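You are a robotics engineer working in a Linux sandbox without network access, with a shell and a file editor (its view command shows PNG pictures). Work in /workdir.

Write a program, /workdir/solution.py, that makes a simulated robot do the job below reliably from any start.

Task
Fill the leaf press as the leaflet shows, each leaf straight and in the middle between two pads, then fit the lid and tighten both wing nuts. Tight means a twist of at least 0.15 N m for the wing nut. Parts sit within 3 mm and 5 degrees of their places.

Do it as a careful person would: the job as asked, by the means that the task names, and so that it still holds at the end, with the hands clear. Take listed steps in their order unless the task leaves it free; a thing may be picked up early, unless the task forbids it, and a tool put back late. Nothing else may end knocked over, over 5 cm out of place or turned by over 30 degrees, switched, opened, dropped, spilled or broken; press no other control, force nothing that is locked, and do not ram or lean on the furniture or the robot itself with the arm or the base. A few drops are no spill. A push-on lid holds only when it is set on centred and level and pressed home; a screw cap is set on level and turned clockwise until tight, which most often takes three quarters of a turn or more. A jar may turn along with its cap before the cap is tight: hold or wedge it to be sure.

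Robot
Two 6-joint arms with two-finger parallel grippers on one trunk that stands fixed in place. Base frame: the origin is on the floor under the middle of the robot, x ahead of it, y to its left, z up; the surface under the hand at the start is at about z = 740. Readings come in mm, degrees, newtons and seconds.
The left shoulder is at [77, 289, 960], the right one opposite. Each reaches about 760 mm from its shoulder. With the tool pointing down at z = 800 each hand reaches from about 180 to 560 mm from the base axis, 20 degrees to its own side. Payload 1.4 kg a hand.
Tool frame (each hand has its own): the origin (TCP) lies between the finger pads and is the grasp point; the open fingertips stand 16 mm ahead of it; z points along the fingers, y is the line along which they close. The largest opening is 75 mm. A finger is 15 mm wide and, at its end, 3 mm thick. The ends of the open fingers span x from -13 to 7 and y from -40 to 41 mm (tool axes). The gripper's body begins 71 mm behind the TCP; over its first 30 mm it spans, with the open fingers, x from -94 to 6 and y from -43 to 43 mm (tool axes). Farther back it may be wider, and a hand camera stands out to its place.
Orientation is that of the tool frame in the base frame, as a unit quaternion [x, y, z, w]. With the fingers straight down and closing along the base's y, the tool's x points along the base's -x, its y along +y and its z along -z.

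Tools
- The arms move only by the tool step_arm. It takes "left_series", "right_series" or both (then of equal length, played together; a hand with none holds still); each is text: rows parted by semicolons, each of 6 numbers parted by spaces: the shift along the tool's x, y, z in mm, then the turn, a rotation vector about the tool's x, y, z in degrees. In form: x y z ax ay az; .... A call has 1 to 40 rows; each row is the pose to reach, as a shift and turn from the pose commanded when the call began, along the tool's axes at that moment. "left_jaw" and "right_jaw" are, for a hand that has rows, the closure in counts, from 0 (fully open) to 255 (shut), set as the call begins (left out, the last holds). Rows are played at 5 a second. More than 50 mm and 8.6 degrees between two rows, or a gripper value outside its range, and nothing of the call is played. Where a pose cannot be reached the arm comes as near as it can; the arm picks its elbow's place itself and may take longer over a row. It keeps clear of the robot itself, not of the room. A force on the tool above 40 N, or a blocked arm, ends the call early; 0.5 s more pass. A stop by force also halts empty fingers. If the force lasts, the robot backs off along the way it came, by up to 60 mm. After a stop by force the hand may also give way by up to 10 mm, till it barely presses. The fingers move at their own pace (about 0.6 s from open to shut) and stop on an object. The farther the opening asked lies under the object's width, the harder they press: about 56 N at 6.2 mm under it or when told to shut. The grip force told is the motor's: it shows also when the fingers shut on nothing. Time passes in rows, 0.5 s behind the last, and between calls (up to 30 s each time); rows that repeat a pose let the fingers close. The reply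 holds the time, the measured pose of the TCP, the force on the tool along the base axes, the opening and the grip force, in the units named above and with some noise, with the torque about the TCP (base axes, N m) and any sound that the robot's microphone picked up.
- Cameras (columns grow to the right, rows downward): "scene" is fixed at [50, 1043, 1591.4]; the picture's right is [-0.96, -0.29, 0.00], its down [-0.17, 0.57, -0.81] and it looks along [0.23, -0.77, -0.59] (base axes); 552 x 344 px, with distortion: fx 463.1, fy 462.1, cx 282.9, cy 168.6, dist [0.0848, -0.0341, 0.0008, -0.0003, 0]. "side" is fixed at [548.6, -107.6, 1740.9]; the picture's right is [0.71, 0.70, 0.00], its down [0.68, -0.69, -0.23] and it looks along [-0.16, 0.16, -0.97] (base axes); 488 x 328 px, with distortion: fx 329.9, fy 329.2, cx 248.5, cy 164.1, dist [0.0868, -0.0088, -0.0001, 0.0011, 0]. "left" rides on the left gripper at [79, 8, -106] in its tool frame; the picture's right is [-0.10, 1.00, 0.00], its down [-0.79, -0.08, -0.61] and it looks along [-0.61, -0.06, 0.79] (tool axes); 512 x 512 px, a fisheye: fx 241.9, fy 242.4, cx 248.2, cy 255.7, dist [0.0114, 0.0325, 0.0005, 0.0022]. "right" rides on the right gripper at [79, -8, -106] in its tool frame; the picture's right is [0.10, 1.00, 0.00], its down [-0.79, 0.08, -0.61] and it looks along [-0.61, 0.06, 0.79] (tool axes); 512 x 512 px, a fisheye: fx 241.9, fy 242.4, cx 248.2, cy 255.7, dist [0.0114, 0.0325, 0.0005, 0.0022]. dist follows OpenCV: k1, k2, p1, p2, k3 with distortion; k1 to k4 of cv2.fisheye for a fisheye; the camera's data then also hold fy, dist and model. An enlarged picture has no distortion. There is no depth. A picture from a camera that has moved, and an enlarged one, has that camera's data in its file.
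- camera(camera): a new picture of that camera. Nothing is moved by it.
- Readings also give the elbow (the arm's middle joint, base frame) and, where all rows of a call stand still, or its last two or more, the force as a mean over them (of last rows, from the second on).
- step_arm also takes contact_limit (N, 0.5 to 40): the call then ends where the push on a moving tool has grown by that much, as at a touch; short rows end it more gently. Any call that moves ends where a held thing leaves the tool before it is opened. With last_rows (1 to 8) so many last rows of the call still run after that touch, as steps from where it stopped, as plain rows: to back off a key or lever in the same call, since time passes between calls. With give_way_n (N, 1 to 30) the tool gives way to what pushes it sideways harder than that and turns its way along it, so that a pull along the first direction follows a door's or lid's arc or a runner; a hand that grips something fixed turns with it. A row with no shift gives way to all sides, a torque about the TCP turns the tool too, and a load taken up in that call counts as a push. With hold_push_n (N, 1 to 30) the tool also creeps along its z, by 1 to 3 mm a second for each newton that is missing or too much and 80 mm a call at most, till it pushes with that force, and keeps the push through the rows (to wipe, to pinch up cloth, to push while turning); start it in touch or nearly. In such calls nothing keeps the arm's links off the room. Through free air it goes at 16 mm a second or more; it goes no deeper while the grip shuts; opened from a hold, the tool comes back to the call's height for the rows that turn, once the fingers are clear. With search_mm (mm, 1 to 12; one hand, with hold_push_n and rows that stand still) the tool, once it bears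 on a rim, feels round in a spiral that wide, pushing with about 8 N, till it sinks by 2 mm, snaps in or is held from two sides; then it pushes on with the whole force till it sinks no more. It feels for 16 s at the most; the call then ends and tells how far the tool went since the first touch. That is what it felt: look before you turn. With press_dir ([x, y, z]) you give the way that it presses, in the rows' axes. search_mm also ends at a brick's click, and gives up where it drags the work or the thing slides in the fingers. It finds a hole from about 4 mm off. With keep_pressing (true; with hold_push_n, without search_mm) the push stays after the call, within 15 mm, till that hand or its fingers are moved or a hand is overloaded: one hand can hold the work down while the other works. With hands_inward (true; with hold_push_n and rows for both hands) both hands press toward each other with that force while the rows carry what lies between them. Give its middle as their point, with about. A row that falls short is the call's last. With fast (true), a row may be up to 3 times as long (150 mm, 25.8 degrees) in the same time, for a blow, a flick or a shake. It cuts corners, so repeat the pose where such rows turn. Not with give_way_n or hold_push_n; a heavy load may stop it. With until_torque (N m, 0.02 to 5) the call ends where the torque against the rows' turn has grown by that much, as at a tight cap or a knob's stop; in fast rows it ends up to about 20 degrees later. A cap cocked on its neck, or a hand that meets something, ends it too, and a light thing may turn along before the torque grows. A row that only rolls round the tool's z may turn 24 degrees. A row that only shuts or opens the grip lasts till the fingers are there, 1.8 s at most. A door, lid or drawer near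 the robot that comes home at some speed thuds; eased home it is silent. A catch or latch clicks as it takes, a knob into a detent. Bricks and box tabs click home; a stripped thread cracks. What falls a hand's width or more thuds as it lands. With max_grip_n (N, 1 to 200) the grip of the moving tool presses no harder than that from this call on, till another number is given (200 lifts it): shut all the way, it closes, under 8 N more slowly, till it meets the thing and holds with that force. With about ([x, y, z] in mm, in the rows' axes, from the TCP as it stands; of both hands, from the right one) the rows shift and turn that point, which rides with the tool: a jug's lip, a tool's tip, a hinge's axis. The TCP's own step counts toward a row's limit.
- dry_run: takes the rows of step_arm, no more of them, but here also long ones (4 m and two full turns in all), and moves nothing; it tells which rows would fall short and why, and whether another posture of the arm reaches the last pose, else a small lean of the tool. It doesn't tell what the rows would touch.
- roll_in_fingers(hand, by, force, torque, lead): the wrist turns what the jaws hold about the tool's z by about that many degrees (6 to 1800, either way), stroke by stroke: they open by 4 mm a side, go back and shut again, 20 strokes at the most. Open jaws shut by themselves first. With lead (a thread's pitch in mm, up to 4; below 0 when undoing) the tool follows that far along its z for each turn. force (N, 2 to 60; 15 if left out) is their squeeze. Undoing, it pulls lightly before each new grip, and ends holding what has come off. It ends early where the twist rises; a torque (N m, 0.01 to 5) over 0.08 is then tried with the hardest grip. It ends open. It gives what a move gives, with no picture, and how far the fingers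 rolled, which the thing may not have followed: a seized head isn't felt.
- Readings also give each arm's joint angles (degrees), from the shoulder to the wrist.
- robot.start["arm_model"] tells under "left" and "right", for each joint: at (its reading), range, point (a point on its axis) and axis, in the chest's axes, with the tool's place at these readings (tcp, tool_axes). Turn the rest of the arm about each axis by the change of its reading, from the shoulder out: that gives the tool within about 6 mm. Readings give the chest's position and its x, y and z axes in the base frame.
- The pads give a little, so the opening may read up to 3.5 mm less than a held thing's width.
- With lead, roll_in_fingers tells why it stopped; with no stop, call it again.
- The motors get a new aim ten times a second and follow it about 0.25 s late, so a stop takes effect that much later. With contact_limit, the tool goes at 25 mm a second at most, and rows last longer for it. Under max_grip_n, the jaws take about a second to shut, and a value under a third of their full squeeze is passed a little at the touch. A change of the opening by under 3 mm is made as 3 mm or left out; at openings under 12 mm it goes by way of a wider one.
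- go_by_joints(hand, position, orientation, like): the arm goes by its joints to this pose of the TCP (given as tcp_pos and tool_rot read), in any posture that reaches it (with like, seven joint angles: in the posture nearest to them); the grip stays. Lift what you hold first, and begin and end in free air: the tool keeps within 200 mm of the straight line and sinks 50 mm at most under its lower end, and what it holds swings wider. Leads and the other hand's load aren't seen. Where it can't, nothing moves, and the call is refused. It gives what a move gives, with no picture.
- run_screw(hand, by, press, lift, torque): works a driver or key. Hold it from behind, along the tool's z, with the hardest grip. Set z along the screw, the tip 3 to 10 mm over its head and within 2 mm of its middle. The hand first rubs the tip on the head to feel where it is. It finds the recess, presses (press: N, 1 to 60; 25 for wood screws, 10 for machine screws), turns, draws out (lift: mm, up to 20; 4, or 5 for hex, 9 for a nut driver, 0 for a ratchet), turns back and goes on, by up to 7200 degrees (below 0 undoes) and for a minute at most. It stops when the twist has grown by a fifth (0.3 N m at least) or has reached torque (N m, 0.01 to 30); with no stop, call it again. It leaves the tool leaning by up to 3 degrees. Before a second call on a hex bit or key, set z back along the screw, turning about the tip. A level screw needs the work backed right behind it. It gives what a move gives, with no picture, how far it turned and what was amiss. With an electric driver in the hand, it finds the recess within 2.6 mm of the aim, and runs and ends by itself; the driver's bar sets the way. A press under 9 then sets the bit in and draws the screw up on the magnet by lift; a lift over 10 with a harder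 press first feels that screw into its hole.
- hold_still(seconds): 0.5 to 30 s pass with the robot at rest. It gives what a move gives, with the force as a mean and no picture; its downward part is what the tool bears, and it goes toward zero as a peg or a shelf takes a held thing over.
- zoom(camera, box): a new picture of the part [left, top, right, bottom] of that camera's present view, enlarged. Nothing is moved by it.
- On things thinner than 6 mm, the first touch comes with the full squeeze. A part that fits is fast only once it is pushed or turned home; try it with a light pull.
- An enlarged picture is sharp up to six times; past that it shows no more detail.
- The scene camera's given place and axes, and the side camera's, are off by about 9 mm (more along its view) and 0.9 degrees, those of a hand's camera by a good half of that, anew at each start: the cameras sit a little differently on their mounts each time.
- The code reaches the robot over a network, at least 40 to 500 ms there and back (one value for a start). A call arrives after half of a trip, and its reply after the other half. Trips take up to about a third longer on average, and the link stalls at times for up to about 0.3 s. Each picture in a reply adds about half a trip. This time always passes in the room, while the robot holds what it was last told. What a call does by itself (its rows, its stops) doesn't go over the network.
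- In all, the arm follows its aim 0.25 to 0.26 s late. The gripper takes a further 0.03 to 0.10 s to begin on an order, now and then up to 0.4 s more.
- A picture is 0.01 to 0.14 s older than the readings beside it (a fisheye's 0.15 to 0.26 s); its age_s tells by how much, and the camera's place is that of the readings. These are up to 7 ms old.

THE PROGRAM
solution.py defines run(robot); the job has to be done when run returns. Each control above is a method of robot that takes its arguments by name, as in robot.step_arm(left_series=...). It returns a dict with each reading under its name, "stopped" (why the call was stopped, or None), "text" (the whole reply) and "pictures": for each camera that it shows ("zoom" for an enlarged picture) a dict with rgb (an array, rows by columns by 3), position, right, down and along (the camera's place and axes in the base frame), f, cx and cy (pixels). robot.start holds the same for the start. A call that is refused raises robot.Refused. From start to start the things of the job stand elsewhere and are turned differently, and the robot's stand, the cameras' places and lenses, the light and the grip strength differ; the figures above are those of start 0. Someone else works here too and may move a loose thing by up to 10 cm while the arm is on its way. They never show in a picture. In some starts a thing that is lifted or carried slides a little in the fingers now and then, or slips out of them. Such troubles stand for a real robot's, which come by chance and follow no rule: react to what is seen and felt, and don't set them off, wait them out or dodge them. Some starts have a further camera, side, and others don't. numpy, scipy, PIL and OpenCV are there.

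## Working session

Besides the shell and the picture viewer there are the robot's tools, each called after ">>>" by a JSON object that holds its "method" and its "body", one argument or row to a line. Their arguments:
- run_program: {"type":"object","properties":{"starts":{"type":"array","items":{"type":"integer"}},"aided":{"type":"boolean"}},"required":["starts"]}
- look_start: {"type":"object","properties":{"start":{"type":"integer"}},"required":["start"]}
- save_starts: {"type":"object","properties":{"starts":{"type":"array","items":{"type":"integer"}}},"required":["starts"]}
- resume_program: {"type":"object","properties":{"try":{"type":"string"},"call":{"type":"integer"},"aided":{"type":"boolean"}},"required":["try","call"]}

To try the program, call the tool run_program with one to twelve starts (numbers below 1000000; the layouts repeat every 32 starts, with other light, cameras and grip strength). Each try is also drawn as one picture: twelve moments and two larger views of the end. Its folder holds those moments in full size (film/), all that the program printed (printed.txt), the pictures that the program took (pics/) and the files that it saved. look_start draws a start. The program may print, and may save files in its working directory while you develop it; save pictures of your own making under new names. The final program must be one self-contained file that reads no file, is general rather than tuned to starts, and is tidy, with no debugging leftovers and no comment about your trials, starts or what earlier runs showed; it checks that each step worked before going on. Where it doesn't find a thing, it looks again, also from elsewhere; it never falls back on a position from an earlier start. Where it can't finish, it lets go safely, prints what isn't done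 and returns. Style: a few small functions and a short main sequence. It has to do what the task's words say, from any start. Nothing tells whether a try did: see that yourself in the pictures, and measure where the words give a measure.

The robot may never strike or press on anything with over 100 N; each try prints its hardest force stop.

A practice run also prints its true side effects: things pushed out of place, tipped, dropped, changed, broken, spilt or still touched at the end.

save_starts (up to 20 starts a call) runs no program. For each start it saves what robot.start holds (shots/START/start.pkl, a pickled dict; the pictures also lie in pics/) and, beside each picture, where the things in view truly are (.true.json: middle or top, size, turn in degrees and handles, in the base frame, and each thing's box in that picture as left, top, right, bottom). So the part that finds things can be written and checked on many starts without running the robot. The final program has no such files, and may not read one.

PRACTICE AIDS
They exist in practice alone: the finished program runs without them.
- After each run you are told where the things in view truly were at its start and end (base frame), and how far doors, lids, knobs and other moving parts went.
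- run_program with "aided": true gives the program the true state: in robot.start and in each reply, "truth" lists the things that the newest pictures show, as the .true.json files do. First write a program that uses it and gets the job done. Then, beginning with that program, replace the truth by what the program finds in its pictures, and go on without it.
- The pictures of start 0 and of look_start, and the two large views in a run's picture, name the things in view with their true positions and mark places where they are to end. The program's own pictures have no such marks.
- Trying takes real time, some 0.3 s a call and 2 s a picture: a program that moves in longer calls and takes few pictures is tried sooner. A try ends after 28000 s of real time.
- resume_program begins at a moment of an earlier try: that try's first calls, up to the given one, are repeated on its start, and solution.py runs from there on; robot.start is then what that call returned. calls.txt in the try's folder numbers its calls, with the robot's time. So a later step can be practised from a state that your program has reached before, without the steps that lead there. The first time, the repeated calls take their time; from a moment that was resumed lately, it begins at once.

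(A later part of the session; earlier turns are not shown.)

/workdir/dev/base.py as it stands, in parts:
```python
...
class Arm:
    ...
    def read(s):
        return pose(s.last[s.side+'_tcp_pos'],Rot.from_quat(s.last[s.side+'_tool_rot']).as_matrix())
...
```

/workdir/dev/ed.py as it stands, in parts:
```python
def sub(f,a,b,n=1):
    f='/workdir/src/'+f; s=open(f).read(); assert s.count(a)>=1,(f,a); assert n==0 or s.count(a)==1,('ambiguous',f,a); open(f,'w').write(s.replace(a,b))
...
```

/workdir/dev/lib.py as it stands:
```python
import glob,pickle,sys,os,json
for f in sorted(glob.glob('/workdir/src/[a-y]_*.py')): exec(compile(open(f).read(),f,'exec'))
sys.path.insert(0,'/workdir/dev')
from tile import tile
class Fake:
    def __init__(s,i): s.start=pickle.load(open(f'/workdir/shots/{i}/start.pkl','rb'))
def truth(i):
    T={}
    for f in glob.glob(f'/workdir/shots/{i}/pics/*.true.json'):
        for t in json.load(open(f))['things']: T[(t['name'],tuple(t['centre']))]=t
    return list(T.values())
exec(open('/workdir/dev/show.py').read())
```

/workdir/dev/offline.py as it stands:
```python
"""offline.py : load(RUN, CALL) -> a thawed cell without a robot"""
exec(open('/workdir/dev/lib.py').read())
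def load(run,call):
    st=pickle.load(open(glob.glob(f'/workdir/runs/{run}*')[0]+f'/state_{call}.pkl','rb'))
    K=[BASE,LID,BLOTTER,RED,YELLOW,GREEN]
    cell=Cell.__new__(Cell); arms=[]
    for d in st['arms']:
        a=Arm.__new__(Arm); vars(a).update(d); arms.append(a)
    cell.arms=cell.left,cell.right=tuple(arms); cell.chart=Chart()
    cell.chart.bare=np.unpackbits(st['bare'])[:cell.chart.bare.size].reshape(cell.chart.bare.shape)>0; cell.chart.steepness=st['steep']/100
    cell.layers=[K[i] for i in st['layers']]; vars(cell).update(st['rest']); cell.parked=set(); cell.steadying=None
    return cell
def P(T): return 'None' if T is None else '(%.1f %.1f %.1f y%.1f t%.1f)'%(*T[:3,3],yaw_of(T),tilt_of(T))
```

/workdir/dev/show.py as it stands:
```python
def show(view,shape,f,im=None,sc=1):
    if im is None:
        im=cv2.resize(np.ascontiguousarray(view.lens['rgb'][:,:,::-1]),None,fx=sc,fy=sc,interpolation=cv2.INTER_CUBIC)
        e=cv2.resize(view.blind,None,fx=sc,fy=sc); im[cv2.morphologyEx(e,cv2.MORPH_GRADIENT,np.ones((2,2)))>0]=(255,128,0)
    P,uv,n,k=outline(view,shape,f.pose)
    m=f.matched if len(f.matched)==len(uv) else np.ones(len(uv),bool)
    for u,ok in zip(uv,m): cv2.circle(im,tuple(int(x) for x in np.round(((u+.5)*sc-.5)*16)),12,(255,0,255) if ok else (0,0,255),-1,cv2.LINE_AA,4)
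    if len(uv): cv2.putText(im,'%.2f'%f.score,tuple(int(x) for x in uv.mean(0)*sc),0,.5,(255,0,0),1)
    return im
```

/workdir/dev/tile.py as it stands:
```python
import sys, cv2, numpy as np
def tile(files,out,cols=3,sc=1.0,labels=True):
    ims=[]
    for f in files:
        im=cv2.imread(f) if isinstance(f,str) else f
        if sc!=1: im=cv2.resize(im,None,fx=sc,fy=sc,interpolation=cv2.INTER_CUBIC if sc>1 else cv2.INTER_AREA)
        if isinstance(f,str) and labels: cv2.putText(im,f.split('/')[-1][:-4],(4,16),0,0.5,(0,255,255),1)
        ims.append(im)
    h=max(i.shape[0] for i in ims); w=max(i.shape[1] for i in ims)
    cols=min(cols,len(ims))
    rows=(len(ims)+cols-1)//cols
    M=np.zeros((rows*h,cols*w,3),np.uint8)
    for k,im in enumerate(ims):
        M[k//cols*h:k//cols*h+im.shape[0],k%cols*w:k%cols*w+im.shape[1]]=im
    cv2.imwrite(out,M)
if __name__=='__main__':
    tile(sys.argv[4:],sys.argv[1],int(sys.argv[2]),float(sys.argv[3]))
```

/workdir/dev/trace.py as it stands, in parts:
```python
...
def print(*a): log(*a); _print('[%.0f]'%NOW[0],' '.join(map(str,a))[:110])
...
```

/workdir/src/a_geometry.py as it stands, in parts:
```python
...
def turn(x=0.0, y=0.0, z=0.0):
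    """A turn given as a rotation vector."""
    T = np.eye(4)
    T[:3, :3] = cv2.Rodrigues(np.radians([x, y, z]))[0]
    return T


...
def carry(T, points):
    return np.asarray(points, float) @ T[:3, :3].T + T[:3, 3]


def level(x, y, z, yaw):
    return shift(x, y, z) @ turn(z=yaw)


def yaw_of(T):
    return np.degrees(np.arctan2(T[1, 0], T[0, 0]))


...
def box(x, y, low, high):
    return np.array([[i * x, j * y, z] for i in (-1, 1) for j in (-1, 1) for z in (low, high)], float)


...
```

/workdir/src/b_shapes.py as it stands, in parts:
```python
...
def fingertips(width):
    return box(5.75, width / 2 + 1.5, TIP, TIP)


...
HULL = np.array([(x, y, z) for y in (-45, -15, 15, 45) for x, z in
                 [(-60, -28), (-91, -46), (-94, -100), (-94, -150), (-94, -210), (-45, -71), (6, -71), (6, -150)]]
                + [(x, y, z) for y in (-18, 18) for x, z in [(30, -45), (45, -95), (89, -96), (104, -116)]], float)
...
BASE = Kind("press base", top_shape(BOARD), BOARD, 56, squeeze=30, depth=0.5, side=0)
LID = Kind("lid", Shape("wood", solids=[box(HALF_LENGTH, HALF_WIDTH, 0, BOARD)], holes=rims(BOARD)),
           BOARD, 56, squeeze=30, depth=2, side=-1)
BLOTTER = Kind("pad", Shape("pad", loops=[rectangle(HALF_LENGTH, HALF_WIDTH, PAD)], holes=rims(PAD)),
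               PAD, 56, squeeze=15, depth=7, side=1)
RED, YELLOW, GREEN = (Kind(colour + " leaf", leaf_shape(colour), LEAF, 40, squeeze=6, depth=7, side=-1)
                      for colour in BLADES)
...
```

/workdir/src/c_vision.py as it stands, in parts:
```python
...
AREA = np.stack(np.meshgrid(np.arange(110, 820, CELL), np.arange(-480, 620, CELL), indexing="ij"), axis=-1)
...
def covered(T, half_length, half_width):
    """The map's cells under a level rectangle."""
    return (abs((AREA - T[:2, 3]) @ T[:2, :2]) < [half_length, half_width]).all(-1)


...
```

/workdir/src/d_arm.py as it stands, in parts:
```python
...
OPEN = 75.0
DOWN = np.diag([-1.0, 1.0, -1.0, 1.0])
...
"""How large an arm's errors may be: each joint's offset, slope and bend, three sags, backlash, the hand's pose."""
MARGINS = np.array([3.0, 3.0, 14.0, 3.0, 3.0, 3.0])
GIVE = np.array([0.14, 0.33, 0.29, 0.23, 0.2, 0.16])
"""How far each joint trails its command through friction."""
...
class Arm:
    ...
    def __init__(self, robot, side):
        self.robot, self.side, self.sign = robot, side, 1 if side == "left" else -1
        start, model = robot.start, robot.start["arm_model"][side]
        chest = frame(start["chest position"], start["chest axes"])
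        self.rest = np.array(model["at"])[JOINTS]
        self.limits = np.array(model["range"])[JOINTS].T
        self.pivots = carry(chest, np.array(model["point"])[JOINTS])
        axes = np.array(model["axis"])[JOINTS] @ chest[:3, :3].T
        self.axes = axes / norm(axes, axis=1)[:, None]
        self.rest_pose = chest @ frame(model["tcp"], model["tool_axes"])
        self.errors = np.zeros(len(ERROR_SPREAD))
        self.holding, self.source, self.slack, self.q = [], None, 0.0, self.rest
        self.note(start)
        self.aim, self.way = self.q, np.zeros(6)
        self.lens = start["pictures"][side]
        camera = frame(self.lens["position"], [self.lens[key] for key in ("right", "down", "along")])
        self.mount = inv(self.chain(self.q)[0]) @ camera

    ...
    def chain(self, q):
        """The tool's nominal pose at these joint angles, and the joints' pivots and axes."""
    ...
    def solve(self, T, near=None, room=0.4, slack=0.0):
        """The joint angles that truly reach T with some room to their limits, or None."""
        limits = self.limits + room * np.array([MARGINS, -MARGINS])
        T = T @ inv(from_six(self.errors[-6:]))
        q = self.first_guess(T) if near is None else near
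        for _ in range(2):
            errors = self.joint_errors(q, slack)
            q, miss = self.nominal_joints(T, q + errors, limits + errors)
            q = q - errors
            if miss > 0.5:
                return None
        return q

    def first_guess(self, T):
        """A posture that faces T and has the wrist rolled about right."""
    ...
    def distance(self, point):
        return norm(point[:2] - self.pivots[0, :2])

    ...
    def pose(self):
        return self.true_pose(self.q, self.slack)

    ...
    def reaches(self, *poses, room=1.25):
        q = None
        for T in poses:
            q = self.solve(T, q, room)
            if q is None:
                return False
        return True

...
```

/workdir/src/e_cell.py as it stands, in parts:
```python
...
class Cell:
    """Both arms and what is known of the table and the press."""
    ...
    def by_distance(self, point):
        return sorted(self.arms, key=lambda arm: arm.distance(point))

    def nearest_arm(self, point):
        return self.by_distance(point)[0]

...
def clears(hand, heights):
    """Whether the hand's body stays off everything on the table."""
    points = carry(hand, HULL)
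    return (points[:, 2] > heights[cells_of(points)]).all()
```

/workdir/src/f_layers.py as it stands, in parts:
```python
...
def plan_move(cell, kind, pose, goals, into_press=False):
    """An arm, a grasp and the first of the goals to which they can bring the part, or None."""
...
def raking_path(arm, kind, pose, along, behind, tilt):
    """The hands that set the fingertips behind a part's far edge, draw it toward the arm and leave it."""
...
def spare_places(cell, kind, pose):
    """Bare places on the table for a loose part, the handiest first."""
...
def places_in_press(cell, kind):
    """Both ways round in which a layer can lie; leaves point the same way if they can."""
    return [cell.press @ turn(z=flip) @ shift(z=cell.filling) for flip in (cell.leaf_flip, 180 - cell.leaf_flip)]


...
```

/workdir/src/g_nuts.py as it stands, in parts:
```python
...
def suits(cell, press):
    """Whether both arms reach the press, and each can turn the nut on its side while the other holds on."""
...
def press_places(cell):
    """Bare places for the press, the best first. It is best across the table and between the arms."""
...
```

```bash
cd /workdir
cat > /tmp/o3.py <<'EOF'
exec(open('/workdir/dev/offline.py').read())
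import re
c=load('032_start34',338)
pts=np.r_[HULL,box(6,40,-30,16)]
rows=[]
for arm in c.arms:
    for y,yaw,tilt,z,xs,qs,t in pickle.load(open(f'/workdir/runs/034_start34/dry_{arm.side}.pkl','rb')):
        m=re.search(r'short: row ([0-9, ]+)\((.*?);',t)
        bad=[int(x) for x in m[1].replace(' ','').split(',')] if m else []
        why=m[2] if m else ''
        if m and 'body' not in why: print(arm.side,y,yaw,tilt,z,t[:200]); continue
        for i,(x,q) in enumerate(zip(xs,qs)):
            if bad and i+1>bad[0]: break
            T=arm.chain(q)[0]; p=carry(T,pts)
            dbox=np.maximum(p[:,0]-150,p[:,2]-850).min()
            dax=norm(p[:,:2]-arm.pivots[0,:2],axis=1).min()
            rows.append((bad and i+1==bad[0],dbox,dax,arm.side,y,yaw,tilt,z,x,q.round(),arm.distance(T[:3,3])))
B=[r for r in rows if r[0]]
print(len(rows),len(B))
for r in sorted(B,key=lambda r:-r[1])[:75]: print(*[np.round(v,0) if not isinstance(v,str) else v for v in r[1:]])
G=[r for r in rows if not r[0]]
print('ok rows with dbox<0:',sum(r[1]<0 for r in G), 'min',min(r[1] for r in G))
EOF
python3 /tmp/o3.py
```

```text
5628 256
52.0 65.0 right 300 0 0 830 220 [  2.  -4. 145.  35.  90.   2.] 175.0
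47.0 63.0 left 300 0 0 830 220 [ -1.  -3. 145.  37.  90.   0.] 168.0
38.0 52.0 left 300 0 20 830 240 [ -1. -21. 157.  22.  90.   0.] 189.0
36.0 45.0 right 300 0 20 830 230 [  2. -24. 159.  22.  90.   2.] 186.0
31.0 119.0 left 300 -90 0 760 220 [ 15.   6. 159.  13.  90. -75.] 168.0
31.0 118.0 right 300 90 0 760 220 [ 17.   5. 160.  11.  90. -73.] 172.0
28.0 118.0 left 300 90 0 760 220 [-16.   6. 160.  13.  90.  75.] 167.0
25.0 135.0 right 200 -90 0 830 200 [ 23. -10. 150.  36.  90.  77.] 188.0
24.0 112.0 right 300 -90 0 760 210 [-15.   4. 162.  11.  90.  75.] 164.0
24.0 109.0 left 300 -90 0 830 210 [ 16. -15. 154.  40.  90. -74.] 159.0
22.0 173.0 left 200 -90 0 760 250 [ 39.  15. 147.  16.  90. -78.] 223.0
22.0 308.0 left 20 -90 0 760 270 [ 60.  35. 113.  30.  90. -83.] 357.0
22.0 131.0 left 200 90 0 830 200 [ 20. -10. 150.  38.  90.  76.] 179.0
21.0 215.0 left 140 -90 0 760 260 [ 48.  21. 137.  20.  90. -80.] 264.0
21.0 262.0 right 80 90 0 760 270 [ 56.  28. 126.  22.  90. -80.] 318.0
20.0 109.0 left 300 90 0 830 210 [-17. -15. 154.  40.  90.  74.] 157.0
20.0 357.0 left -40 -90 0 760 270 [ 64.  43.  98.  37.  90. -84.] 407.0
20.0 271.0 right 20 -90 0 830 190 [ 58.  18. 119.  39.  90.  83.] 325.0
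20.0 103.0 right 300 -90 0 830 200 [-16. -18. 156.  39.  90.  74.] 156.0
19.0 191.0 right 140 0 48 830 320 [ 45.  -0. 153. -15. 121.  35.] 318.0
19.0 232.0 right 80 90 45 760 220 [  37.   32.  127.   35.   47. -113.] 283.0
19.0 173.0 right 200 90 0 760 250 [ 40.  14. 148.  14.  90. -77.] 227.0
19.0 409.0 left -100 -90 0 760 270 [ 68.  52.  79.  47.  90. -84.] 459.0
19.0 218.0 right 80 -90 0 830 190 [ 51.   8. 132.  36.  90.  82.] 272.0
18.0 214.0 right 140 90 0 760 260 [ 49.  21. 138.  17.  90. -79.] 269.0
17.0 169.0 right 140 -90 0 830 190 [ 40.  -2. 143.  35.  90.  80.] 222.0
17.0 235.0 right 80 0 48 830 320 [ 54.   9. 141.  -8. 126.  43.] 354.0
17.0 165.0 left 140 90 0 830 190 [ 38.  -2. 143.  37.  90.  78.] 213.0
17.0 430.0 right -100 -90 45 830 310 [ 69.  58.  56.  73. 134. 106.] 485.0
17.0 98.0 right 300 90 0 830 200 [ 19. -19. 156.  39.  90. -71.] 154.0
17.0 308.0 right 20 90 0 760 270 [ 61.  35. 113.  28.  90. -82.] 364.0
16.0 128.0 left 300 50 35 760 270 [ 14.   7. 162.  -7. 122.  60.] 217.0
16.0 223.0 right 140 -90 45 830 270 [ 56.  19. 124.  51. 132. 117.] 277.0
16.0 182.0 left 200 50 35 760 270 [ 40.  17. 146.  16. 126.  90.] 240.0
16.0 180.0 right 200 -50 35 760 270 [ 41.  17. 146.  14. 125.  92.] 247.0
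16.0 317.0 left -40 90 0 830 180 [ 63.  28. 105.  45.  90.  83.] 366.0
15.0 220.0 left 140 50 35 760 270 [ 50.  25. 133.  27. 125. 102.] 271.0
15.0 284.0 right 20 0 48 830 320 [ 60.  18. 128.   1. 130.  50.] 396.0
15.0 240.0 right 80 0 20 760 300 [ 46.  26. 128.   8. 104.  44.] 341.0
15.0 275.0 left 20 -90 45 760 210 [  46.   37.  115.   41.   46. -111.] 325.0
15.0 141.0 right 200 0 35 760 310 [ 29.  13. 158. -26. 106.  25.] 282.0
15.0 118.0 right 200 0 -30 830 170 [ 25.  22. 130.  53.  78.  22.] 160.0
15.0 255.0 left 80 -90 0 760 260 [ 56.  27. 127.  24.  90. -82.] 305.0
15.0 264.0 right 20 0 0 830 170 [ 62.  19. 117.  40.  90.  63.] 317.0
15.0 260.0 left 80 50 35 760 270 [ 57.  33. 119.  38. 124. 111.] 311.0
15.0 178.0 left 140 0 35 760 310 [ 39.  18. 149. -16. 112.  35.] 303.0
14.0 230.0 left 80 0 35 760 310 [ 49.  23. 138.  -7. 116.  43.] 339.0
14.0 133.0 left 200 0 35 760 310 [ 27.  13. 158. -24. 106.  23.] 275.0
14.0 285.0 left 20 0 35 760 310 [ 55.  30. 125.   2. 119.  50.] 382.0
14.0 262.0 left 20 90 0 830 180 [ 58.  17. 121.  41.  90.  82.] 311.0
14.0 338.0 left -40 0 35 760 310 [ 60.  38. 109.  12. 121.  56.] 428.0
14.0 358.0 right -40 90 0 760 270 [ 65.  43.  98.  35.  90. -82.] 414.0
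14.0 301.0 left 20 50 35 760 270 [ 62.  41. 103.  49. 123. 117.] 356.0
14.0 221.0 right 140 -50 35 760 270 [ 51.  25. 133.  26. 124. 104.] 279.0
14.0 337.0 right -40 0 48 830 320 [ 65.  28. 112.  10. 132.  56.] 442.0
14.0 391.0 left -100 0 35 760 310 [ 64.  47.  92.  23. 122.  60.] 478.0
14.0 337.0 right -40 0 48 760 320 [ 65.  39. 115.  -3. 132.  56.] 442.0
14.0 295.0 right 20 0 20 760 300 [ 52.  33. 116.  15. 105.  51.] 385.0
14.0 319.0 left 20 90 45 830 290 [ 64.  35.  99.  58. 134. 109.] 367.0
13.0 224.0 left 80 -90 45 760 210 [  37.   31.  127.   37.   47. -115.] 274.0
13.0 114.0 left 200 0 -30 830 170 [ 23.  22. 130.  54.  79.  21.] 154.0
13.0 268.0 left 80 90 45 760 280 [ 60.  37. 116.  40. 134. 112.] 317.0
13.0 187.0 right 140 0 35 760 310 [ 41.  17. 149. -18. 112.  36.] 310.0
13.0 105.0 left 300 0 35 760 310 [ -1.  10. 164. -31.  90.   0.] 256.0
13.0 159.0 left 140 0 -30 830 170 [ 34.  26. 123.  55.  74.  31.] 199.0
13.0 319.0 right -40 0 0 830 170 [ 67.  29. 102.  45.  90.  67.] 374.0
13.0 268.0 left 80 90 45 830 280 [ 60.  26. 113.  54. 134. 112.] 317.0
13.0 166.0 right 140 0 -30 830 170 [ 36.  26. 123.  53.  73.  32.] 206.0
13.0 251.0 right 20 0 20 830 180 [ 71.  13. 124.  31. 109.  70.] 321.0
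13.0 375.0 right -40 -90 45 760 300 [ 67.  52.  85.  51. 133. 108.] 430.0
13.0 324.0 right -40 90 45 830 190 [  57.   35.   99.   55.   46. -107.] 376.0
12.0 213.0 left 80 -90 45 830 190 [  40.   18.  126.   52.   47. -116.] 263.0
12.0 209.0 left 80 0 -30 830 170 [ 43.  31. 114.  56.  70.  40.] 250.0
12.0 375.0 right -40 -90 45 830 300 [ 67.  45.  81.  62. 133. 108.] 430.0
12.0 423.0 left -100 90 45 760 300 [ 69.  62.  64.  62. 135. 105.] 472.0
ok rows with dbox<0: 24 min -9.743322607652715
```

```bash
cd /workdir && ls -t dev | head -40; ls shots | tr '\n' ' '; cat dev/lib.py; ls /tmp/*.py | head -50
```

```text
mkexp.py
trace.py
offline.py
names.py
brief.py
m_nuts.py
ed.py
t_col.py
raw.py
t_press.py
src_022
crop_bolts.py
t_walk.py
t_path.py
exp13.py
t_lid.py
t_wood.py
cal7.py
exp12.py
resume.py
t_thr.py
fits.py
vis.py
tile.py
t_poses.py
t_plan.py
t_ink.py
t_fing3.py
t_fing2.py
t_fing.py
t_chart.py
t_bolt.py
t_base.py
summ.py
show.py
shapes2.py
shapes1.py
reach.py
nut1.py
mont.py
0 1 10 11 12 13 14 15 16 17 18 19 2 20 21 22 23 24 25 26 27 28 29 3 30 31 32 33 34 35 36 37 38 39 4 40 41 42 43 44 45 46 47 48 49 5 50 51 6 7 8 9 import glob,pickle,sys,os,json
for f in sorted(glob.glob('/workdir/src/[a-y]_*.py')): exec(compile(open(f).read(),f,'exec'))
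sys.path.insert(0,'/workdir/dev')
from tile import tile
class Fake:
    def __init__(s,i): s.start=pickle.load(open(f'/workdir/shots/{i}/start.pkl','rb'))
def truth(i):
    T={}
    for f in glob.glob(f'/workdir/shots/{i}/pics/*.true.json'):
        for t in json.load(open(f))['things']: T[(t['name'],tuple(t['centre']))]=t
    return list(T.values())
exec(open('/workdir/dev/show.py').read())
/tmp/all.py
/tmp/body.py
/tmp/e.py
/tmp/e1.py
/tmp/e2.py
/tmp/e3.py
/tmp/exp.py
/tmp/mkexp.py
/tmp/o1.py
/tmp/o2.py
/tmp/o3.py
/tmp/t.py
/tmp/t2.py
/tmp/tail.py
/tmp/v.py
```

```bash
cd /workdir && cat dev/t_plan.py; cat dev/ed.py; python3 - <<'EOF'
exec(open('/workdir/dev/lib.py').read())
for t in truth(34): print({k:v for k,v in t.items() if k not in('box',)})
EOF
```

```text
exec(open('/workdir/dev/lib.py').read())
import time
def parts(i):
    out={}
    for t in truth(i): out.setdefault(t['name'],[]).append(t)
    return out
def pose_of(t,th): return level(t['centre'][0],t['centre'][1],t['centre'][2]-th/2,t['yaw'])
def synth(i,loose=True):
    p=parts(i); c=Cell(Fake(i)); b=p['press base'][0]; c.press=level(*b['centre'][:2],742,b['yaw'])
    ext=[]
    bare=np.ones(AREA.shape[:2],bool); xs=[];ys=[]
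    for n,hl,hw,keep in (('blotting pad',80,28,loose),('press lid',80,28,loose),('red oak leaf',50,20,loose),('yellow beech leaf',50,20,loose),('green salal leaf',50,20,loose),('pad rest',31,160,1),('leaf rest',31,160,1),('wing nut',22,14,1),('press base',80,28,0)):
        for t in p.get(n,[]):
            m=covered(pose_of(t,0),hl+2,hw+2); xs+= [AREA[m][:,0].min(),AREA[m][:,0].max()]; ys.append(AREA[m][:,1].max())
            if keep: bare&=~m
    bare&=(AREA[...,0]>min(xs)-30)&(AREA[...,1]<max(ys)+30)&(AREA[...,1]>-300)&~((AREA[...,0]>max(xs)+25)&(abs(AREA[...,1]-100)<300))
    c.chart.bare=bare
    return c,p
def P(T): return '(%.0f %.0f y%.0f)'%(*T[:2,3],yaw_of(T))
if __name__=='__main__':
  for i in map(int,sys.argv[1:]):
    t0=time.time(); c,p=synth(i); s=f'{i} {P(c.press)} '
    if not (suits_nuts(c,c.press,c.chart.heights()) and suits_layers(c,c.press)):
        pl=plan_move(c,BASE,c.press,[T@turn(z=f) for T in press_places(c,False) for f in (0,180)])
        if pl: c.press=pl[2]; s+=f'->{P(c.press)}{pl[0].side[0]} '
        else: s+='NOMOVE '
    s+='reach%d '%max(a.distance(c.press[:3,3]) for a in c.arms)
    for n,k in (('blotting pad',BLOTTER),('red oak leaf',RED),('yellow beech leaf',YELLOW),('green salal leaf',GREEN),('press lid',LID)):
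        for t in sorted(p.get(n,[]),key=lambda t:t['centre'][0]):
            T=pose_of(t,k.thickness); pl=plan_move(c,k,T,places_in_press(c,k),True)
            s+=k.name[0]+(':'+pl[0].side[0].upper() if pl else ':-%d'%c.nearest_arm(T[:3,3]).distance(T[:3,3]))+' '
    c2,_=synth(i,False); c2.press=c.press
    if not suits_nuts(c2,c2.press,c2.chart.heights()):
        pl=plan_move(c2,BASE,c2.press,[T@turn(z=f) for T in press_places(c2,True) for f in (0,180)])
        s+=f'2nd->{P(pl[2])}' if pl else 'NO2ND'
    print(s,'%.0fs'%(time.time()-t0),flush=True)
def sub(f,a,b,n=1):
    f='/workdir/src/'+f; s=open(f).read(); assert s.count(a)>=1,(f,a); assert n==0 or s.count(a)==1,('ambiguous',f,a); open(f,'w').write(s.replace(a,b))
def cut(f,start,end,new):
    """replace from the line start up to (not including) end"""
    f='/workdir/src/'+f; s=open(f).read(); i=s.index(start); j=len(s) if end is None else s.index(end,i+1); open(f,'w').write(s[:i]+new+s[j:])
A,B,C,D,E,F,G,Z='a_geometry.py','b_shapes.py','c_vision.py','d_arm.py','e_cell.py','f_layers.py','g_nuts.py','z_main.py'
{'name': 'press base', 'centre': [387.0, -18.0, 769.0], 'size': [160.0, 56.0, 58.0], 'yaw': 107.0, 'tilt': 0, 'foot_top_z': [740.0, 798.0]}
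{'name': 'blotting pad', 'centre': [365.0, 236.0, 754.0], 'size': [160.0, 56.0, 5.0], 'yaw': -85.0, 'tilt': 0, 'foot_top_z': [752.0, 757.0]}
{'name': 'red oak leaf', 'centre': [381.0, -215.0, 753.0], 'size': [100.0, 39.0, 2.0], 'yaw': -103.0, 'tilt': 0, 'foot_top_z': [752.0, 753.0]}
{'name': 'blotting pad', 'centre': [449.0, 244.0, 754.0], 'size': [160.0, 56.0, 5.0], 'yaw': -85.0, 'tilt': 0, 'foot_top_z': [752.0, 757.0]}
{'name': 'yellow beech leaf', 'centre': [464.0, -234.0, 753.0], 'size': [100.0, 40.0, 2.0], 'yaw': -103.0, 'tilt': 0, 'foot_top_z': [752.0, 753.0]}
{'name': 'blotting pad', 'centre': [534.0, 252.0, 754.0], 'size': [160.0, 56.0, 5.0], 'yaw': -85.0, 'tilt': 0, 'foot_top_z': [752.0, 757.0]}
{'name': 'green salal leaf', 'centre': [298.0, -196.0, 753.0], 'size': [100.0, 40.0, 2.0], 'yaw': -103.0, 'tilt': 0, 'foot_top_z': [752.0, 753.0]}
{'name': 'blotting pad', 'centre': [619.0, 260.0, 754.0], 'size': [160.0, 56.0, 5.0], 'yaw': -85.0, 'tilt': 0, 'foot_top_z': [752.0, 757.0]}
{'name': 'press lid', 'centre': [547.0, -253.0, 758.0], 'size': [160.0, 56.0, 12.0], 'yaw': -103.0, 'tilt': 0, 'foot_top_z': [752.0, 764.0]}
{'name': 'wing nut', 'centre': [566.0, 43.0, 746.0], 'size': [39.0, 15.0, 20.0], 'yaw': 126.0, 'tilt': 116, 'foot_top_z': [735.0, 757.0]}
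{'name': 'wing nut', 'centre': [556.0, -32.0, 750.0], 'size': [39.0, 15.0, 20.0], 'yaw': -70.0, 'tilt': 0, 'foot_top_z': [740.0, 760.0]}
{'name': 'leaf rest', 'centre': [423.0, -225.0, 746.0], 'size': [62.0, 320.0, 12.0], 'yaw': -103.0, 'tilt': 0, 'foot_top_z': [740.0, 752.0]}
{'name': 'oak tray', 'centre': [375.0, 540.0, 751.0], 'size': [245.0, 245.0, 22.0], 'yaw': -90.0, 'tilt': 0, 'foot_top_z': [740.0, 762.0]}
{'name': 'pad rest', 'centre': [492.0, 248.0, 746.0], 'size': [62.0, 320.0, 12.0], 'yaw': -85.0, 'tilt': 0, 'foot_top_z': [740.0, 752.0]}
{'name': 'twin vase', 'centre': [557.0, 550.0, 789.0], 'size': [120.0, 52.0, 98.0], 'yaw': -90.0, 'tilt': 0, 'foot_top_z': [740.0, 838.0]}
{'name': 'blue t-shirt', 'centre': [498.0, -619.0, 742.0], 'corners': [[246.0, -486.0, 742.0], [292.0, -816.0, 742.0], [647.0, -853.0, 743.0], [577.0, -353.0, 743.0]], 'top_z': 748.0, 'own_corners': [[246.0, -486.0, 742.0], [292.0, -816.0, 742.0], [647.0, -853.0, 743.0], [577.0, -353.0, 743.0]], 'lies_open': 1.0, 'neck': [699.0, -591.0, 742.0]}
```

```bash
cd /workdir && cp -r src dev/src_032 && python3 - <<'EOF'
exec(open('/workdir/dev/ed.py').read())
sub(D,'MARGINS = np.array([3.0, 3.0, 14.0, 3.0, 3.0, 3.0])\n','''ELBOW = 28.0, 156.0
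"""The arm cannot be steered with a straighter elbow, and meets its own foot with a more bent one."""
MARGINS = np.array([3.0, 3.0, 5.0, 3.0, 3.0, 3.0])
STAND_FRONT, STAND_TOP = 172.0, 872.0
"""How near the hand may come to the stand that bears the arms."""
''')
sub(D,'''        self.pivots = carry(chest''','''        self.limits[:, 2] = ELBOW
        self.pivots = carry(chest''')
sub(D,'''            if miss > 0.5:
                return None
        return q
''','''            if miss > 0.5:
                return None
        x, _, z = carry(self.chain(q)[0], np.r_[HULL, fingertips(OPEN)]).T
        return q if (np.maximum(x - STAND_FRONT, z - STAND_TOP) > 6 * room).all() else None
''')
sub(D,'''        """The joint angles that truly reach T with some room to their limits, or None."""''','''        """The joint angles that truly reach T with some room to their limits and to the stand, or None."""''')
EOF
cat > dev/t_plan.py <<'EOF'
exec(open('/workdir/dev/offline.py').read())
import time,re
def parts(i):
    out={}
    for t in truth(i): out.setdefault(t['name'],[]).append(t)
    return out
def pose_of(t,th): return level(t['centre'][0],t['centre'][1],t['centre'][2]-th/2,t['yaw'])
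def synth(i,loose=True):
    p=parts(i); c=Cell(Fake(i)); b=p['press base'][0]; c.press=level(*b['centre'][:2],742,b['yaw'])
    bare=np.ones(AREA.shape[:2],bool); xs=[];ys=[]
    for n,hl,hw,keep in (('blotting pad',80,28,loose),('press lid',80,28,loose),('red oak leaf',50,20,loose),('yellow beech leaf',50,20,loose),('green salal leaf',50,20,loose),('pad rest',31,160,1),('leaf rest',31,160,1),('wing nut',22,14,1),('press base',80,28,0)):
        for t in p.get(n,[]):
            m=covered(pose_of(t,0),hl+2,hw+2); xs+= [AREA[m][:,0].min(),AREA[m][:,0].max()]; ys.append(AREA[m][:,1].max())
            if keep: bare&=~m
    bare&=(AREA[...,0]>min(xs)-30)&(AREA[...,1]<max(ys)+30)&(AREA[...,1]>-300)&~((AREA[...,0]>max(xs)+25)&(abs(AREA[...,1]-100)<300))
    c.chart.bare=bare
    return c,p
def P(T): return '(%.0f %.0f y%.0f)'%(*T[:2,3],yaw_of(T))
def rake_plan(c,kind,pose):
    heights=c.chart.heights(c.press)
    for behind, arm, tilt in product((14, 9, -12), c.by_distance(pose[:3, 3]), (30, 38, 44, 48)):
        along = min((-55, 55), key=lambda x: arm.distance(carry(pose, [x, 0, 0]))) if kind is LID else 0
        path = raking_path(arm, kind, pose, along, behind, tilt)[0]
        if clears(path[1], heights) and arm.reaches(*path): return f'rake{arm.side[0]}{behind}/{tilt}'
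    return 'NORAKE'
def desc(pl):
    g=pl[1]; tip=carry(g,[0,0,16]); return f'{pl[0].side[0]}{tip[0]:.0f}/{np.degrees(np.arccos(-g[2,2])):.0f}'
if __name__=='__main__':
  for i in map(int,sys.argv[1:]):
    t0=time.time(); c,p=synth(i); s=f'{i} {P(c.press)} '
    if not suits(c,c.press):
        pl=plan_move(c,BASE,c.press,[T@turn(z=f) for T in press_places(c) for f in (0,180)])
        if pl: c.press=pl[2]; s+=f'->{P(c.press)}{desc(pl)} '
        else: s+='NOMOVE '
    s+='reach%d '%max(a.distance(c.press[:3,3]) for a in c.arms)
    for n,k in (('blotting pad',BLOTTER),('red oak leaf',RED),('yellow beech leaf',YELLOW),('green salal leaf',GREEN),('press lid',LID)):
        for t in sorted(p.get(n,[]),key=lambda t:t['centre'][0]):
            T=pose_of(t,k.thickness); pl=plan_move(c,k,T,places_in_press(c,k),True)
            if pl: s+=k.name[0]+pl[0].side[0].upper()+' '; continue
            s+=k.name[0]+':%d:'%c.nearest_arm(T[:3,3]).distance(T[:3,3])
            pl=None if k.is_leaf else plan_move(c,k,T,spare_places(c,k,T))
            s+=(desc(pl) if pl else '-')+','+rake_plan(c,k,T)+' '
    print(s,'%.0fs'%(time.time()-t0),flush=True)
EOF
(python3 dev/t_plan.py $(seq 0 15) > /tmp/pa.txt & python3 dev/t_plan.py $(seq 16 31) > /tmp/pb.txt; wait); cat /tmp/pa.txt /tmp/pb.txt
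```

```text
0 (344 53 y-7) ->(290 90 y80)r0/0 reach452 pL pL pL p:566:-,rakel14/30 rR yR gR lR  7s
1 (381 120 y149) ->(300 110 y80)l0/0 reach474 pL pL pL pL rR yR gR lR  4s
2 (387 -18 y107) reach456 pL pL pL p:560:-,rakel14/30 rR yR gR lR  4s
3 (447 158 y-157) ->(320 -110 y90)l0/10 reach485 pL pL pL p:548:-,rakel14/30 rL yR gL l:562:l0/38,raker14/30  8s
4 (470 -49 y-144) ->(390 -10 y90)l0/45 reach453 pL pL pL p:577:-,rakel14/38 rR yR gR l:577:-,raker14/38  10s
5 (437 189 y-1) ->(340 90 y90)l45/0 reach480 pL pL pL p:540:l0/45,rakel14/30 rR y:537:-,raker14/30 gR l:594:-,raker14/38  11s
6 (400 161 y-55) ->(330 100 y90)l0/20 reach482 pL pL pL p:527:-,rakel14/30 rR yR gR l:600:r0/45,raker14/38  9s
7 (363 153 y63) ->(340 60 y90)l0/0 reach456 pL pL pL p:553:-,rakel14/30 rR yR gR l:584:-,raker14/38  10s
8 (447 99 y-32) ->(390 0 y-90)l0/0 reach445 pL pL p:518:l-45/10,rakel14/30 p:603:-,rakel14/38 rR yR gR l:636:-,raker14/48  12s
9 (373 223 y144) ->(290 130 y70)l0/0 reach487 p:188:-,NORAKE pL pL pL rR yR g:308:-,NORAKE lL  5s
10 (306 40 y106) ->(300 50 y90)r0/0 reach424 pL pL pL pL rR yR gR l:522:r-62/20,raker14/30  6s
11 (368 188 y175) ->(290 70 y90)l0/0 reach435 pL pL pL pL rR yR gR lR  4s
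12 (378 108 y-46) ->(310 90 y90)r0/0 reach463 pL pL pL pL rR yR gR lR  4s
13 (389 152 y-31) ->(340 160 y90)l0/0 reach538 pL pL pL p:597:-,rakel14/38 rR yR gR l:574:l0/38,rakel14/30  10s
14 (414 61 y145) ->(330 90 y90)r0/0 reach474 pL pL pL p:536:-,rakel14/30 rR yR gR lR  7s
15 (390 187 y-4) ->(300 120 y70)l0/0 reach483 pL pL pL pL rR yR gR lR  5s
16 (486 24 y86) ->(350 30 y100)l0/10 reach439 pL pL pL p:554:-,rakel14/30 rR yR gR l:545:-,raker14/30  10s
17 (491 176 y9) ->(380 40 y90)r-10/45 reach466 pL pL p:523:-,rakel14/30 p:608:-,rakel14/44 rR y:526:-,raker14/30 gR l:616:l0/45,raker14/44  12s
18 (402 14 y-179) ->(350 50 y60)l0/0 reach454 pL pL pL pL rR yR gR lR  3s
19 (342 132 y97) ->(290 130 y70)l0/0 reach487 p:190:r45/48,NORAKE pL pL pL rR yR g:304:-,NORAKE lR  6s
20 (344 140 y-168) ->(300 120 y80)l0/0 reach483 pL pL pL pL rR yR gR lR  4s
21 (310 99 y20) ->(290 70 y80)r0/0 reach435 p:164:l62/10,NORAKE pL pL pL rR yR gL lR  6s
22 (475 155 y22) ->(340 90 y90)r0/38 reach480 pL pL pL p:541:-,rakel14/30 rR yR gR l:559:r0/38,raker14/30  10s
23 (389 118 y5) ->(300 80 y90)r0/20 reach449 pL pL pL pL rR yR gR lR  4s
24 (452 165 y-163) ->(310 110 y90)l0/0 reach480 pL pL pL p:577:-,rakel14/38 rR yR gR l:600:l0/45,raker14/38  9s
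25 (393 52 y-67) reach484 pL pL p:523:-,rakel14/30 p:608:-,rakel14/44 rR yR gR l:586:-,raker14/38  10s
26 (395 164 y-141) ->(330 90 y90)l0/0 reach474 pL pL pL pL rR yR gR l:589:r0/45,raker14/30  6s
27 (352 237 y157) ->(290 130 y80)l0/0 reach487 pL pL pL p:534:-,rakel14/30 rR yR gR lR  6s
28 (357 120 y61) ->(320 100 y90)l0/0 reach476 pL pL pL pL rR yR gR l:577:-,raker14/30  6s
29 (404 21 y-107) reach470 pL pL pL p:579:-,rakel14/38 rR yR gR l:643:-,raker14/44  7s
30 (388 34 y-109) reach468 pL pL pL p:534:-,rakel14/30 rR yR gR l:534:-,raker14/30  8s
31 (381 172 y131) ->(310 120 y80)l0/0 reach488 pL pL pL pL rR yR gR l:591:r0/45,raker14/30  8s
```

```bash
cd /workdir && python3 - <<'EOF'
exec(open('/workdir/dev/t_plan.py').read().split("if __name__")[0])
for i in range(32):
    p=parts(i)
    a=min(p['blotting pad'],key=lambda t:t['centre'][0]); g=p['green salal leaf'][0]
    if min(a['centre'][0],g['centre'][0])<285: print(i,'pad',a['centre'],a['yaw'],'green',g['centre'],g['yaw'], 'nuts',[(t['centre'],t['yaw'],t['tilt']) for t in p['wing nut']])
EOF
python3 - <<'EOF'
exec(open('/workdir/dev/offline.py').read())
import re
c=load('032_start34',338)
for arm in c.arms:
    for y,yaw,tilt,z,xs,qs,t in pickle.load(open(f'/workdir/runs/034_start34/dry_{arm.side}.pkl','rb')):
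        if abs(yaw)==90 and tilt==0 or (yaw==0 and tilt in(0,-30)):
            m=re.search(r'short: row ([0-9, ]+)\((.*?);',t)
            if m:
                b=int(m[1].split(',')[0]); T=arm.chain(qs[b-2])[0]
                print(arm.side,y,yaw,tilt,z,'last ok x',xs[b-2],'nominal',T[:3,3].round(),'heading',round(yaw_of(T@DOWN)),'elbow',qs[b-2][2].round(),m[2].split('short by')[-1] if 0 else t.split('short by')[1][:8])
EOF
```

```text
0 pad [379.0, 247.0, 754.0] -76.0 green [272.0, -77.0, 753.0] -108.0 nuts [([418.0, 127.0, 750.0], -93.0, 0), ([477.0, 35.0, 746.0], -25.0, 116)]
1 pad [283.0, 421.0, 754.0] -94.0 green [272.0, -73.0, 753.0] -91.0 nuts [([452.0, 228.0, 746.0], 162.0, 116), ([567.0, 253.0, 750.0], -86.0, 0)]
9 pad [219.0, 402.0, 754.0] -86.0 green [220.0, -36.0, 753.0] -89.0 nuts [([521.0, 236.0, 750.0], -108.0, 0), ([523.0, 139.0, 750.0], -71.0, 0)]
10 pad [298.0, 308.0, 754.0] -92.0 green [283.0, -134.0, 753.0] -82.0 nuts [([462.0, 102.0, 750.0], -86.0, 0), ([563.0, 61.0, 746.0], -174.0, 116)]
11 pad [275.0, 368.0, 754.0] -94.0 green [275.0, -110.0, 753.0] -84.0 nuts [([532.0, 200.0, 746.0], -105.0, 116), ([501.0, 78.0, 746.0], 77.0, 116)]
15 pad [292.0, 334.0, 754.0] -89.0 green [270.0, -56.0, 753.0] -78.0 nuts [([497.0, 130.0, 750.0], -84.0, 0), ([542.0, 162.0, 750.0], -81.0, 0)]
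18 pad [300.0, 212.0, 754.0] -72.0 green [277.0, -92.0, 753.0] -97.0 nuts [([578.0, 116.0, 750.0], -95.0, 0), ([519.0, 111.0, 750.0], -87.0, 0)]
19 pad [228.0, 391.0, 754.0] -86.0 green [223.0, -43.0, 753.0] -92.0 nuts [([478.0, 209.0, 750.0], -83.0, 0), ([450.0, 87.0, 750.0], -94.0, 0)]
20 pad [273.0, 357.0, 754.0] -83.0 green [286.0, -56.0, 753.0] -93.0 nuts [([553.0, 245.0, 746.0], -114.0, 116), ([545.0, 156.0, 746.0], -4.0, 116)]
21 pad [222.0, 331.0, 754.0] -82.0 green [228.0, -131.0, 753.0] -83.0 nuts [([485.0, 223.0, 746.0], 21.0, 116), ([477.0, 129.0, 746.0], 101.0, 116)]
27 pad [328.0, 393.0, 754.0] -87.0 green [266.0, -47.0, 753.0] -95.0 nuts [([516.0, 192.0, 746.0], 136.0, 116), ([454.0, 113.0, 746.0], -112.0, 116)]
31 pad [280.0, 348.0, 754.0] -85.0 green [303.0, -64.0, 753.0] -80.0 nuts [([505.0, 118.0, 750.0], -78.0, 0), ([588.0, 141.0, 750.0], -103.0, 0)]
left 300 0 0 760 last ok x 210 nominal [218. 304. 759.] heading 1 elbow 153.0  6.0 mm 
left 300 0 0 830 last ok x 230 nominal [238. 304. 829.] heading 1 elbow 142.0  10.0 mm
left 300 90 0 760 last ok x 230 nominal [237. 306. 759.] heading 91 elbow 157.0  8.0 mm 
left 300 90 0 830 last ok x 220 nominal [227. 306. 830.] heading 91 elbow 152.0  5.0 mm 
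left 300 -90 0 760 last ok x 230 nominal [238. 301. 760.] heading -89 elbow 157.0  5.0 mm 
left 300 -90 0 830 last ok x 220 nominal [229. 301. 830.] heading -89 elbow 152.0  4.0 mm 
left 300 0 -30 830 last ok x 180 nominal [186. 303. 825.] heading 1 elbow 132.0  5.0 mm 
left 200 0 0 760 last ok x 190 nominal [199. 199. 759.] heading 1 elbow 152.0  11.0 mm
left 200 0 0 830 last ok x 170 nominal [179. 198. 829.] heading 1 elbow 149.0  9.0 mm 
left 200 90 0 760 last ok x 220 nominal [229. 201. 759.] heading 59 elbow 153.0  6.0 mm 
left 200 90 0 830 last ok x 210 nominal [219. 201. 830.] heading 57 elbow 148.0  7.0 mm 
left 200 -90 0 760 last ok x 260 nominal [268. 198. 760.] heading -116 elbow 145.0  8.0 mm 
left 200 -90 0 830 last ok x 230 nominal [238. 196. 830.] heading -120 elbow 145.0  8.0 mm 
left 200 0 -30 830 last ok x 180 nominal [187. 200. 825.] heading 0 elbow 128.0  5.0 mm 
left 140 0 0 760 last ok x 170 nominal [178. 137. 759.] heading 1 elbow 147.0  9.0 mm 
left 140 0 0 830 last ok x 170 nominal [178. 136. 829.] heading 1 elbow 141.0  7.0 mm 
left 140 90 0 760 last ok x 210 nominal [218. 139. 759.] heading 44 elbow 146.0  6.0 mm 
left 140 90 0 830 last ok x 200 nominal [208. 138. 829.] heading 42 elbow 142.0  8.0 mm 
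left 140 -90 0 760 last ok x 270 nominal [277. 136. 760.] heading -127 elbow 136.0  7.0 mm 
left 140 -90 0 830 last ok x 230 nominal [236. 135. 830.] heading -133 elbow 137.0  11.0 mm
left 140 0 -30 830 last ok x 180 nominal [186. 139. 826.] heading 0 elbow 121.0  5.0 mm 
left 80 0 0 760 last ok x 170 nominal [177.  76. 759.] heading 0 elbow 135.0  9.0 mm 
left 80 0 0 830 last ok x 170 nominal [177.  76. 829.] heading 0 elbow 130.0  8.0 mm 
left 80 90 0 760 last ok x 200 nominal [207.  77. 760.] heading 33 elbow 136.0  8.0 mm 
left 80 90 0 830 last ok x 190 nominal [197.  77. 829.] heading 31 elbow 132.0  12.0 mm
left 80 -90 0 760 last ok x 270 nominal [277.  75. 760.] heading -136 elbow 125.0  12.0 mm
left 80 -90 0 830 last ok x 230 nominal [236.  74. 830.] heading -142 elbow 127.0  8.0 mm 
left 80 0 -30 830 last ok x 180 nominal [186.  78. 827.] heading 0 elbow 111.0  5.0 mm 
left 20 0 0 760 last ok x 170 nominal [176.  15. 760.] heading 0 elbow 122.0  10.0 mm
left 20 0 0 830 last ok x 170 nominal [176.  16. 829.] heading 0 elbow 117.0  8.0 mm 
left 20 90 0 760 last ok x 190 nominal [196.  16. 760.] heading 25 elbow 124.0  14.0 mm
left 20 90 0 830 last ok x 190 nominal [196.  16. 830.] heading 25 elbow 119.0  8.0 mm 
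left 20 -90 0 760 last ok x 280 nominal [286.  15. 761.] heading -142 elbow 111.0  4.0 mm 
left 20 -90 0 830 last ok x 230 nominal [235.  14. 830.] heading -149 elbow 115.0  7.0 mm 
left 20 0 -30 830 last ok x 180 nominal [185.  18. 828.] heading 0 elbow 99.0  6.0 mm 
left -40 0 0 760 last ok x 170 nominal [175. -45. 760.] heading 0 elbow 107.0  10.0 mm
left -40 0 0 830 last ok x 170 nominal [175. -44. 830.] heading 0 elbow 102.0  8.0 mm 
left -40 90 0 760 last ok x 190 nominal [196. -44. 761.] heading 21 elbow 109.0  10.0 mm
left -40 90 0 830 last ok x 190 nominal [196. -44. 830.] heading 21 elbow 104.0  5.0 mm 
left -40 -90 0 760 last ok x 280 nominal [285. -45. 762.] heading -147 elbow 96.0  6.0 mm 
left -40 -90 0 830 last ok x 230 nominal [234. -45. 831.] heading -153 elbow 100.0  4.0 mm 
left -40 0 -30 830 last ok x 180 nominal [185. -42. 829.] heading 0 elbow 84.0  7.0 mm 
left -100 0 0 760 last ok x 170 nominal [ 175. -105.  761.] heading 0 elbow 89.0  10.0 mm
left -100 0 0 830 last ok x 170 nominal [ 175. -104.  831.] heading 0 elbow 84.0  9.0 mm 
left -100 90 0 760 last ok x 190 nominal [ 195. -104.  762.] heading 18 elbow 91.0  7.0 mm 
left -100 90 0 830 last ok x 180 nominal [ 185. -104.  831.] heading 17 elbow 87.0  13.0 mm
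left -100 -90 0 760 last ok x 280 nominal [ 285. -105.  763.] heading -151 elbow 77.0  6.0 mm 
left -100 -90 0 830 last ok x 220 nominal [ 223. -105.  831.] heading -158 elbow 82.0  12.0 mm
left -100 0 -30 760 last ok x 160 nominal [ 165. -103.  761.] heading 0 elbow 70.0  4.0 mm 
left -100 0 -30 830 last ok x 180 nominal [ 184. -102.  831.] heading 0 elbow 62.0  6.0 mm 
right 300 0 0 760 last ok x 250 nominal [ 264. -293.  758.] heading 0 elbow 144.0  8.0 mm 
right 300 0 0 830 last ok x 230 nominal [ 245. -294.  828.] heading 0 elbow 143.0  6.0 mm 
right 300 90 0 760 last ok x 230 nominal [ 242. -292.  760.] heading 90 elbow 158.0  4.0 mm 
right 300 90 0 830 last ok x 210 nominal [ 223. -291.  830.] heading 90 elbow 154.0  11.0 mm
right 300 -90 0 760 last ok x 220 nominal [ 235. -299.  760.] heading -90 elbow 160.0  11.0 mm
right 300 -90 0 830 last ok x 210 nominal [ 226. -299.  830.] heading -90 elbow 154.0  7.0 mm 
right 300 0 -30 830 last ok x 170 nominal [ 181. -295.  821.] heading 0 elbow 135.0  11.0 mm
right 200 0 0 760 last ok x 250 nominal [ 261. -188.  759.] heading 0 elbow 139.0  9.0 mm 
right 200 0 0 830 last ok x 170 nominal [ 180. -187.  829.] heading 0 elbow 149.0  8.0 mm 
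right 200 90 0 760 last ok x 260 nominal [ 268. -187.  760.] heading 116 elbow 146.0  11.0 mm
right 200 90 0 830 last ok x 230 nominal [ 238. -186.  830.] heading 120 elbow 145.0  11.0 mm
right 200 -90 0 760 last ok x 220 nominal [ 231. -190.  760.] heading -58 elbow 153.0  5.0 mm 
right 200 -90 0 830 last ok x 210 nominal [ 223. -190.  831.] heading -57 elbow 148.0  5.0 mm 
right 200 0 -30 830 last ok x 180 nominal [ 188. -191.  822.] heading 0 elbow 128.0  4.0 mm 
right 140 0 0 760 last ok x 170 nominal [ 176. -126.  759.] heading 0 elbow 147.0  13.0 mm
right 140 0 0 830 last ok x 170 nominal [ 177. -125.  829.] heading 0 elbow 141.0  11.0 mm
right 140 90 0 760 last ok x 270 nominal [ 276. -126.  760.] heading 127 elbow 136.0  11.0 mm
right 140 90 0 830 last ok x 240 nominal [ 245. -125.  831.] heading 131 elbow 136.0  5.0 mm 
right 140 -90 0 760 last ok x 210 nominal [ 218. -127.  760.] heading -44 elbow 146.0  9.0 mm 
right 140 -90 0 830 last ok x 200 nominal [ 209. -126.  831.] heading -42 elbow 142.0  10.0 mm
right 140 0 -30 830 last ok x 180 nominal [ 186. -130.  823.] heading 1 elbow 121.0  6.0 mm 
right 80 0 0 760 last ok x 180 nominal [184. -64. 760.] heading -1 elbow 134.0  4.0 mm 
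right 80 0 0 830 last ok x 170 nominal [174. -64. 830.] heading -1 elbow 130.0  12.0 mm
right 80 90 0 760 last ok x 280 nominal [284. -65. 761.] heading 135 elbow 124.0  6.0 mm 
right 80 90 0 830 last ok x 240 nominal [243. -64. 831.] heading 140 elbow 126.0  8.0 mm 
right 80 -90 0 760 last ok x 210 nominal [216. -65. 761.] heading -35 elbow 135.0  4.0 mm 
right 80 -90 0 830 last ok x 200 nominal [206. -64. 831.] heading -33 elbow 131.0  6.0 mm 
right 80 0 -30 830 last ok x 180 nominal [184. -68. 824.] heading 1 elbow 111.0  8.0 mm 
right 20 0 0 760 last ok x 180 nominal [182.  -3. 760.] heading -1 elbow 121.0  5.0 mm 
right 20 0 0 830 last ok x 180 nominal [182.  -3. 831.] heading -1 elbow 116.0  4.0 mm 
right 20 90 0 760 last ok x 280 nominal [282.  -4. 762.] heading 142 elbow 112.0  10.0 mm
right 20 90 0 830 last ok x 240 nominal [241.  -4. 831.] heading 147 elbow 113.0  7.0 mm 
right 20 -90 0 760 last ok x 200 nominal [203.  -4. 761.] heading -27 elbow 123.0  10.0 mm
right 20 -90 0 830 last ok x 200 nominal [203.  -3. 832.] heading -27 elbow 118.0  4.0 mm 
right 20 0 -30 760 last ok x 160 nominal [162.  -8. 756.] heading 1 elbow 105.0  4.0 mm 
right 20 0 -30 830 last ok x 180 nominal [182.  -7. 825.] heading 1 elbow 99.0  10.0 mm
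right -40 0 0 760 last ok x 180 nominal [180.  57. 761.] heading -1 elbow 105.0  7.0 mm 
right -40 0 0 830 last ok x 180 nominal [180.  57. 831.] heading -1 elbow 101.0  7.0 mm 
right -40 90 0 760 last ok x 280 nominal [280.  57. 762.] heading 147 elbow 97.0  12.0 mm
right -40 90 0 830 last ok x 240 nominal [239.  56. 832.] heading 152 elbow 98.0  5.0 mm 
right -40 -90 0 760 last ok x 200 nominal [201.  57. 762.] heading -23 elbow 108.0  8.0 mm 
right -40 -90 0 830 last ok x 190 nominal [191.  57. 832.] heading -21 elbow 104.0  12.0 mm
right -40 0 -30 760 last ok x 160 nominal [160.  53. 757.] heading 1 elbow 89.0  5.0 mm 
right -40 0 -30 830 last ok x 180 nominal [180.  53. 827.] heading 1 elbow 83.0  12.0 mm
right -100 0 0 760 last ok x 180 nominal [179. 118. 762.] heading -1 elbow 87.0  7.0 mm 
right -100 0 0 830 last ok x 180 nominal [179. 117. 832.] heading -1 elbow 82.0  8.0 mm 
right -100 90 0 760 last ok x 280 nominal [279. 117. 763.] heading 151 elbow 78.0  13.0 mm
right -100 90 0 830 last ok x 240 nominal [238. 116. 833.] heading 155 elbow 80.0  5.0 mm 
right -100 -90 0 760 last ok x 200 nominal [200. 118. 763.] heading -20 elbow 89.0  5.0 mm 
right -100 -90 0 830 last ok x 190 nominal [189. 117. 833.] heading -19 elbow 86.0  13.0 mm
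right -100 0 -30 760 last ok x 160 nominal [159. 114. 759.] heading 1 elbow 69.0  9.0 mm 
right -100 0 -30 830 last ok x 180 nominal [179. 113. 829.] heading 1 elbow 61.0  12.0 mm
```

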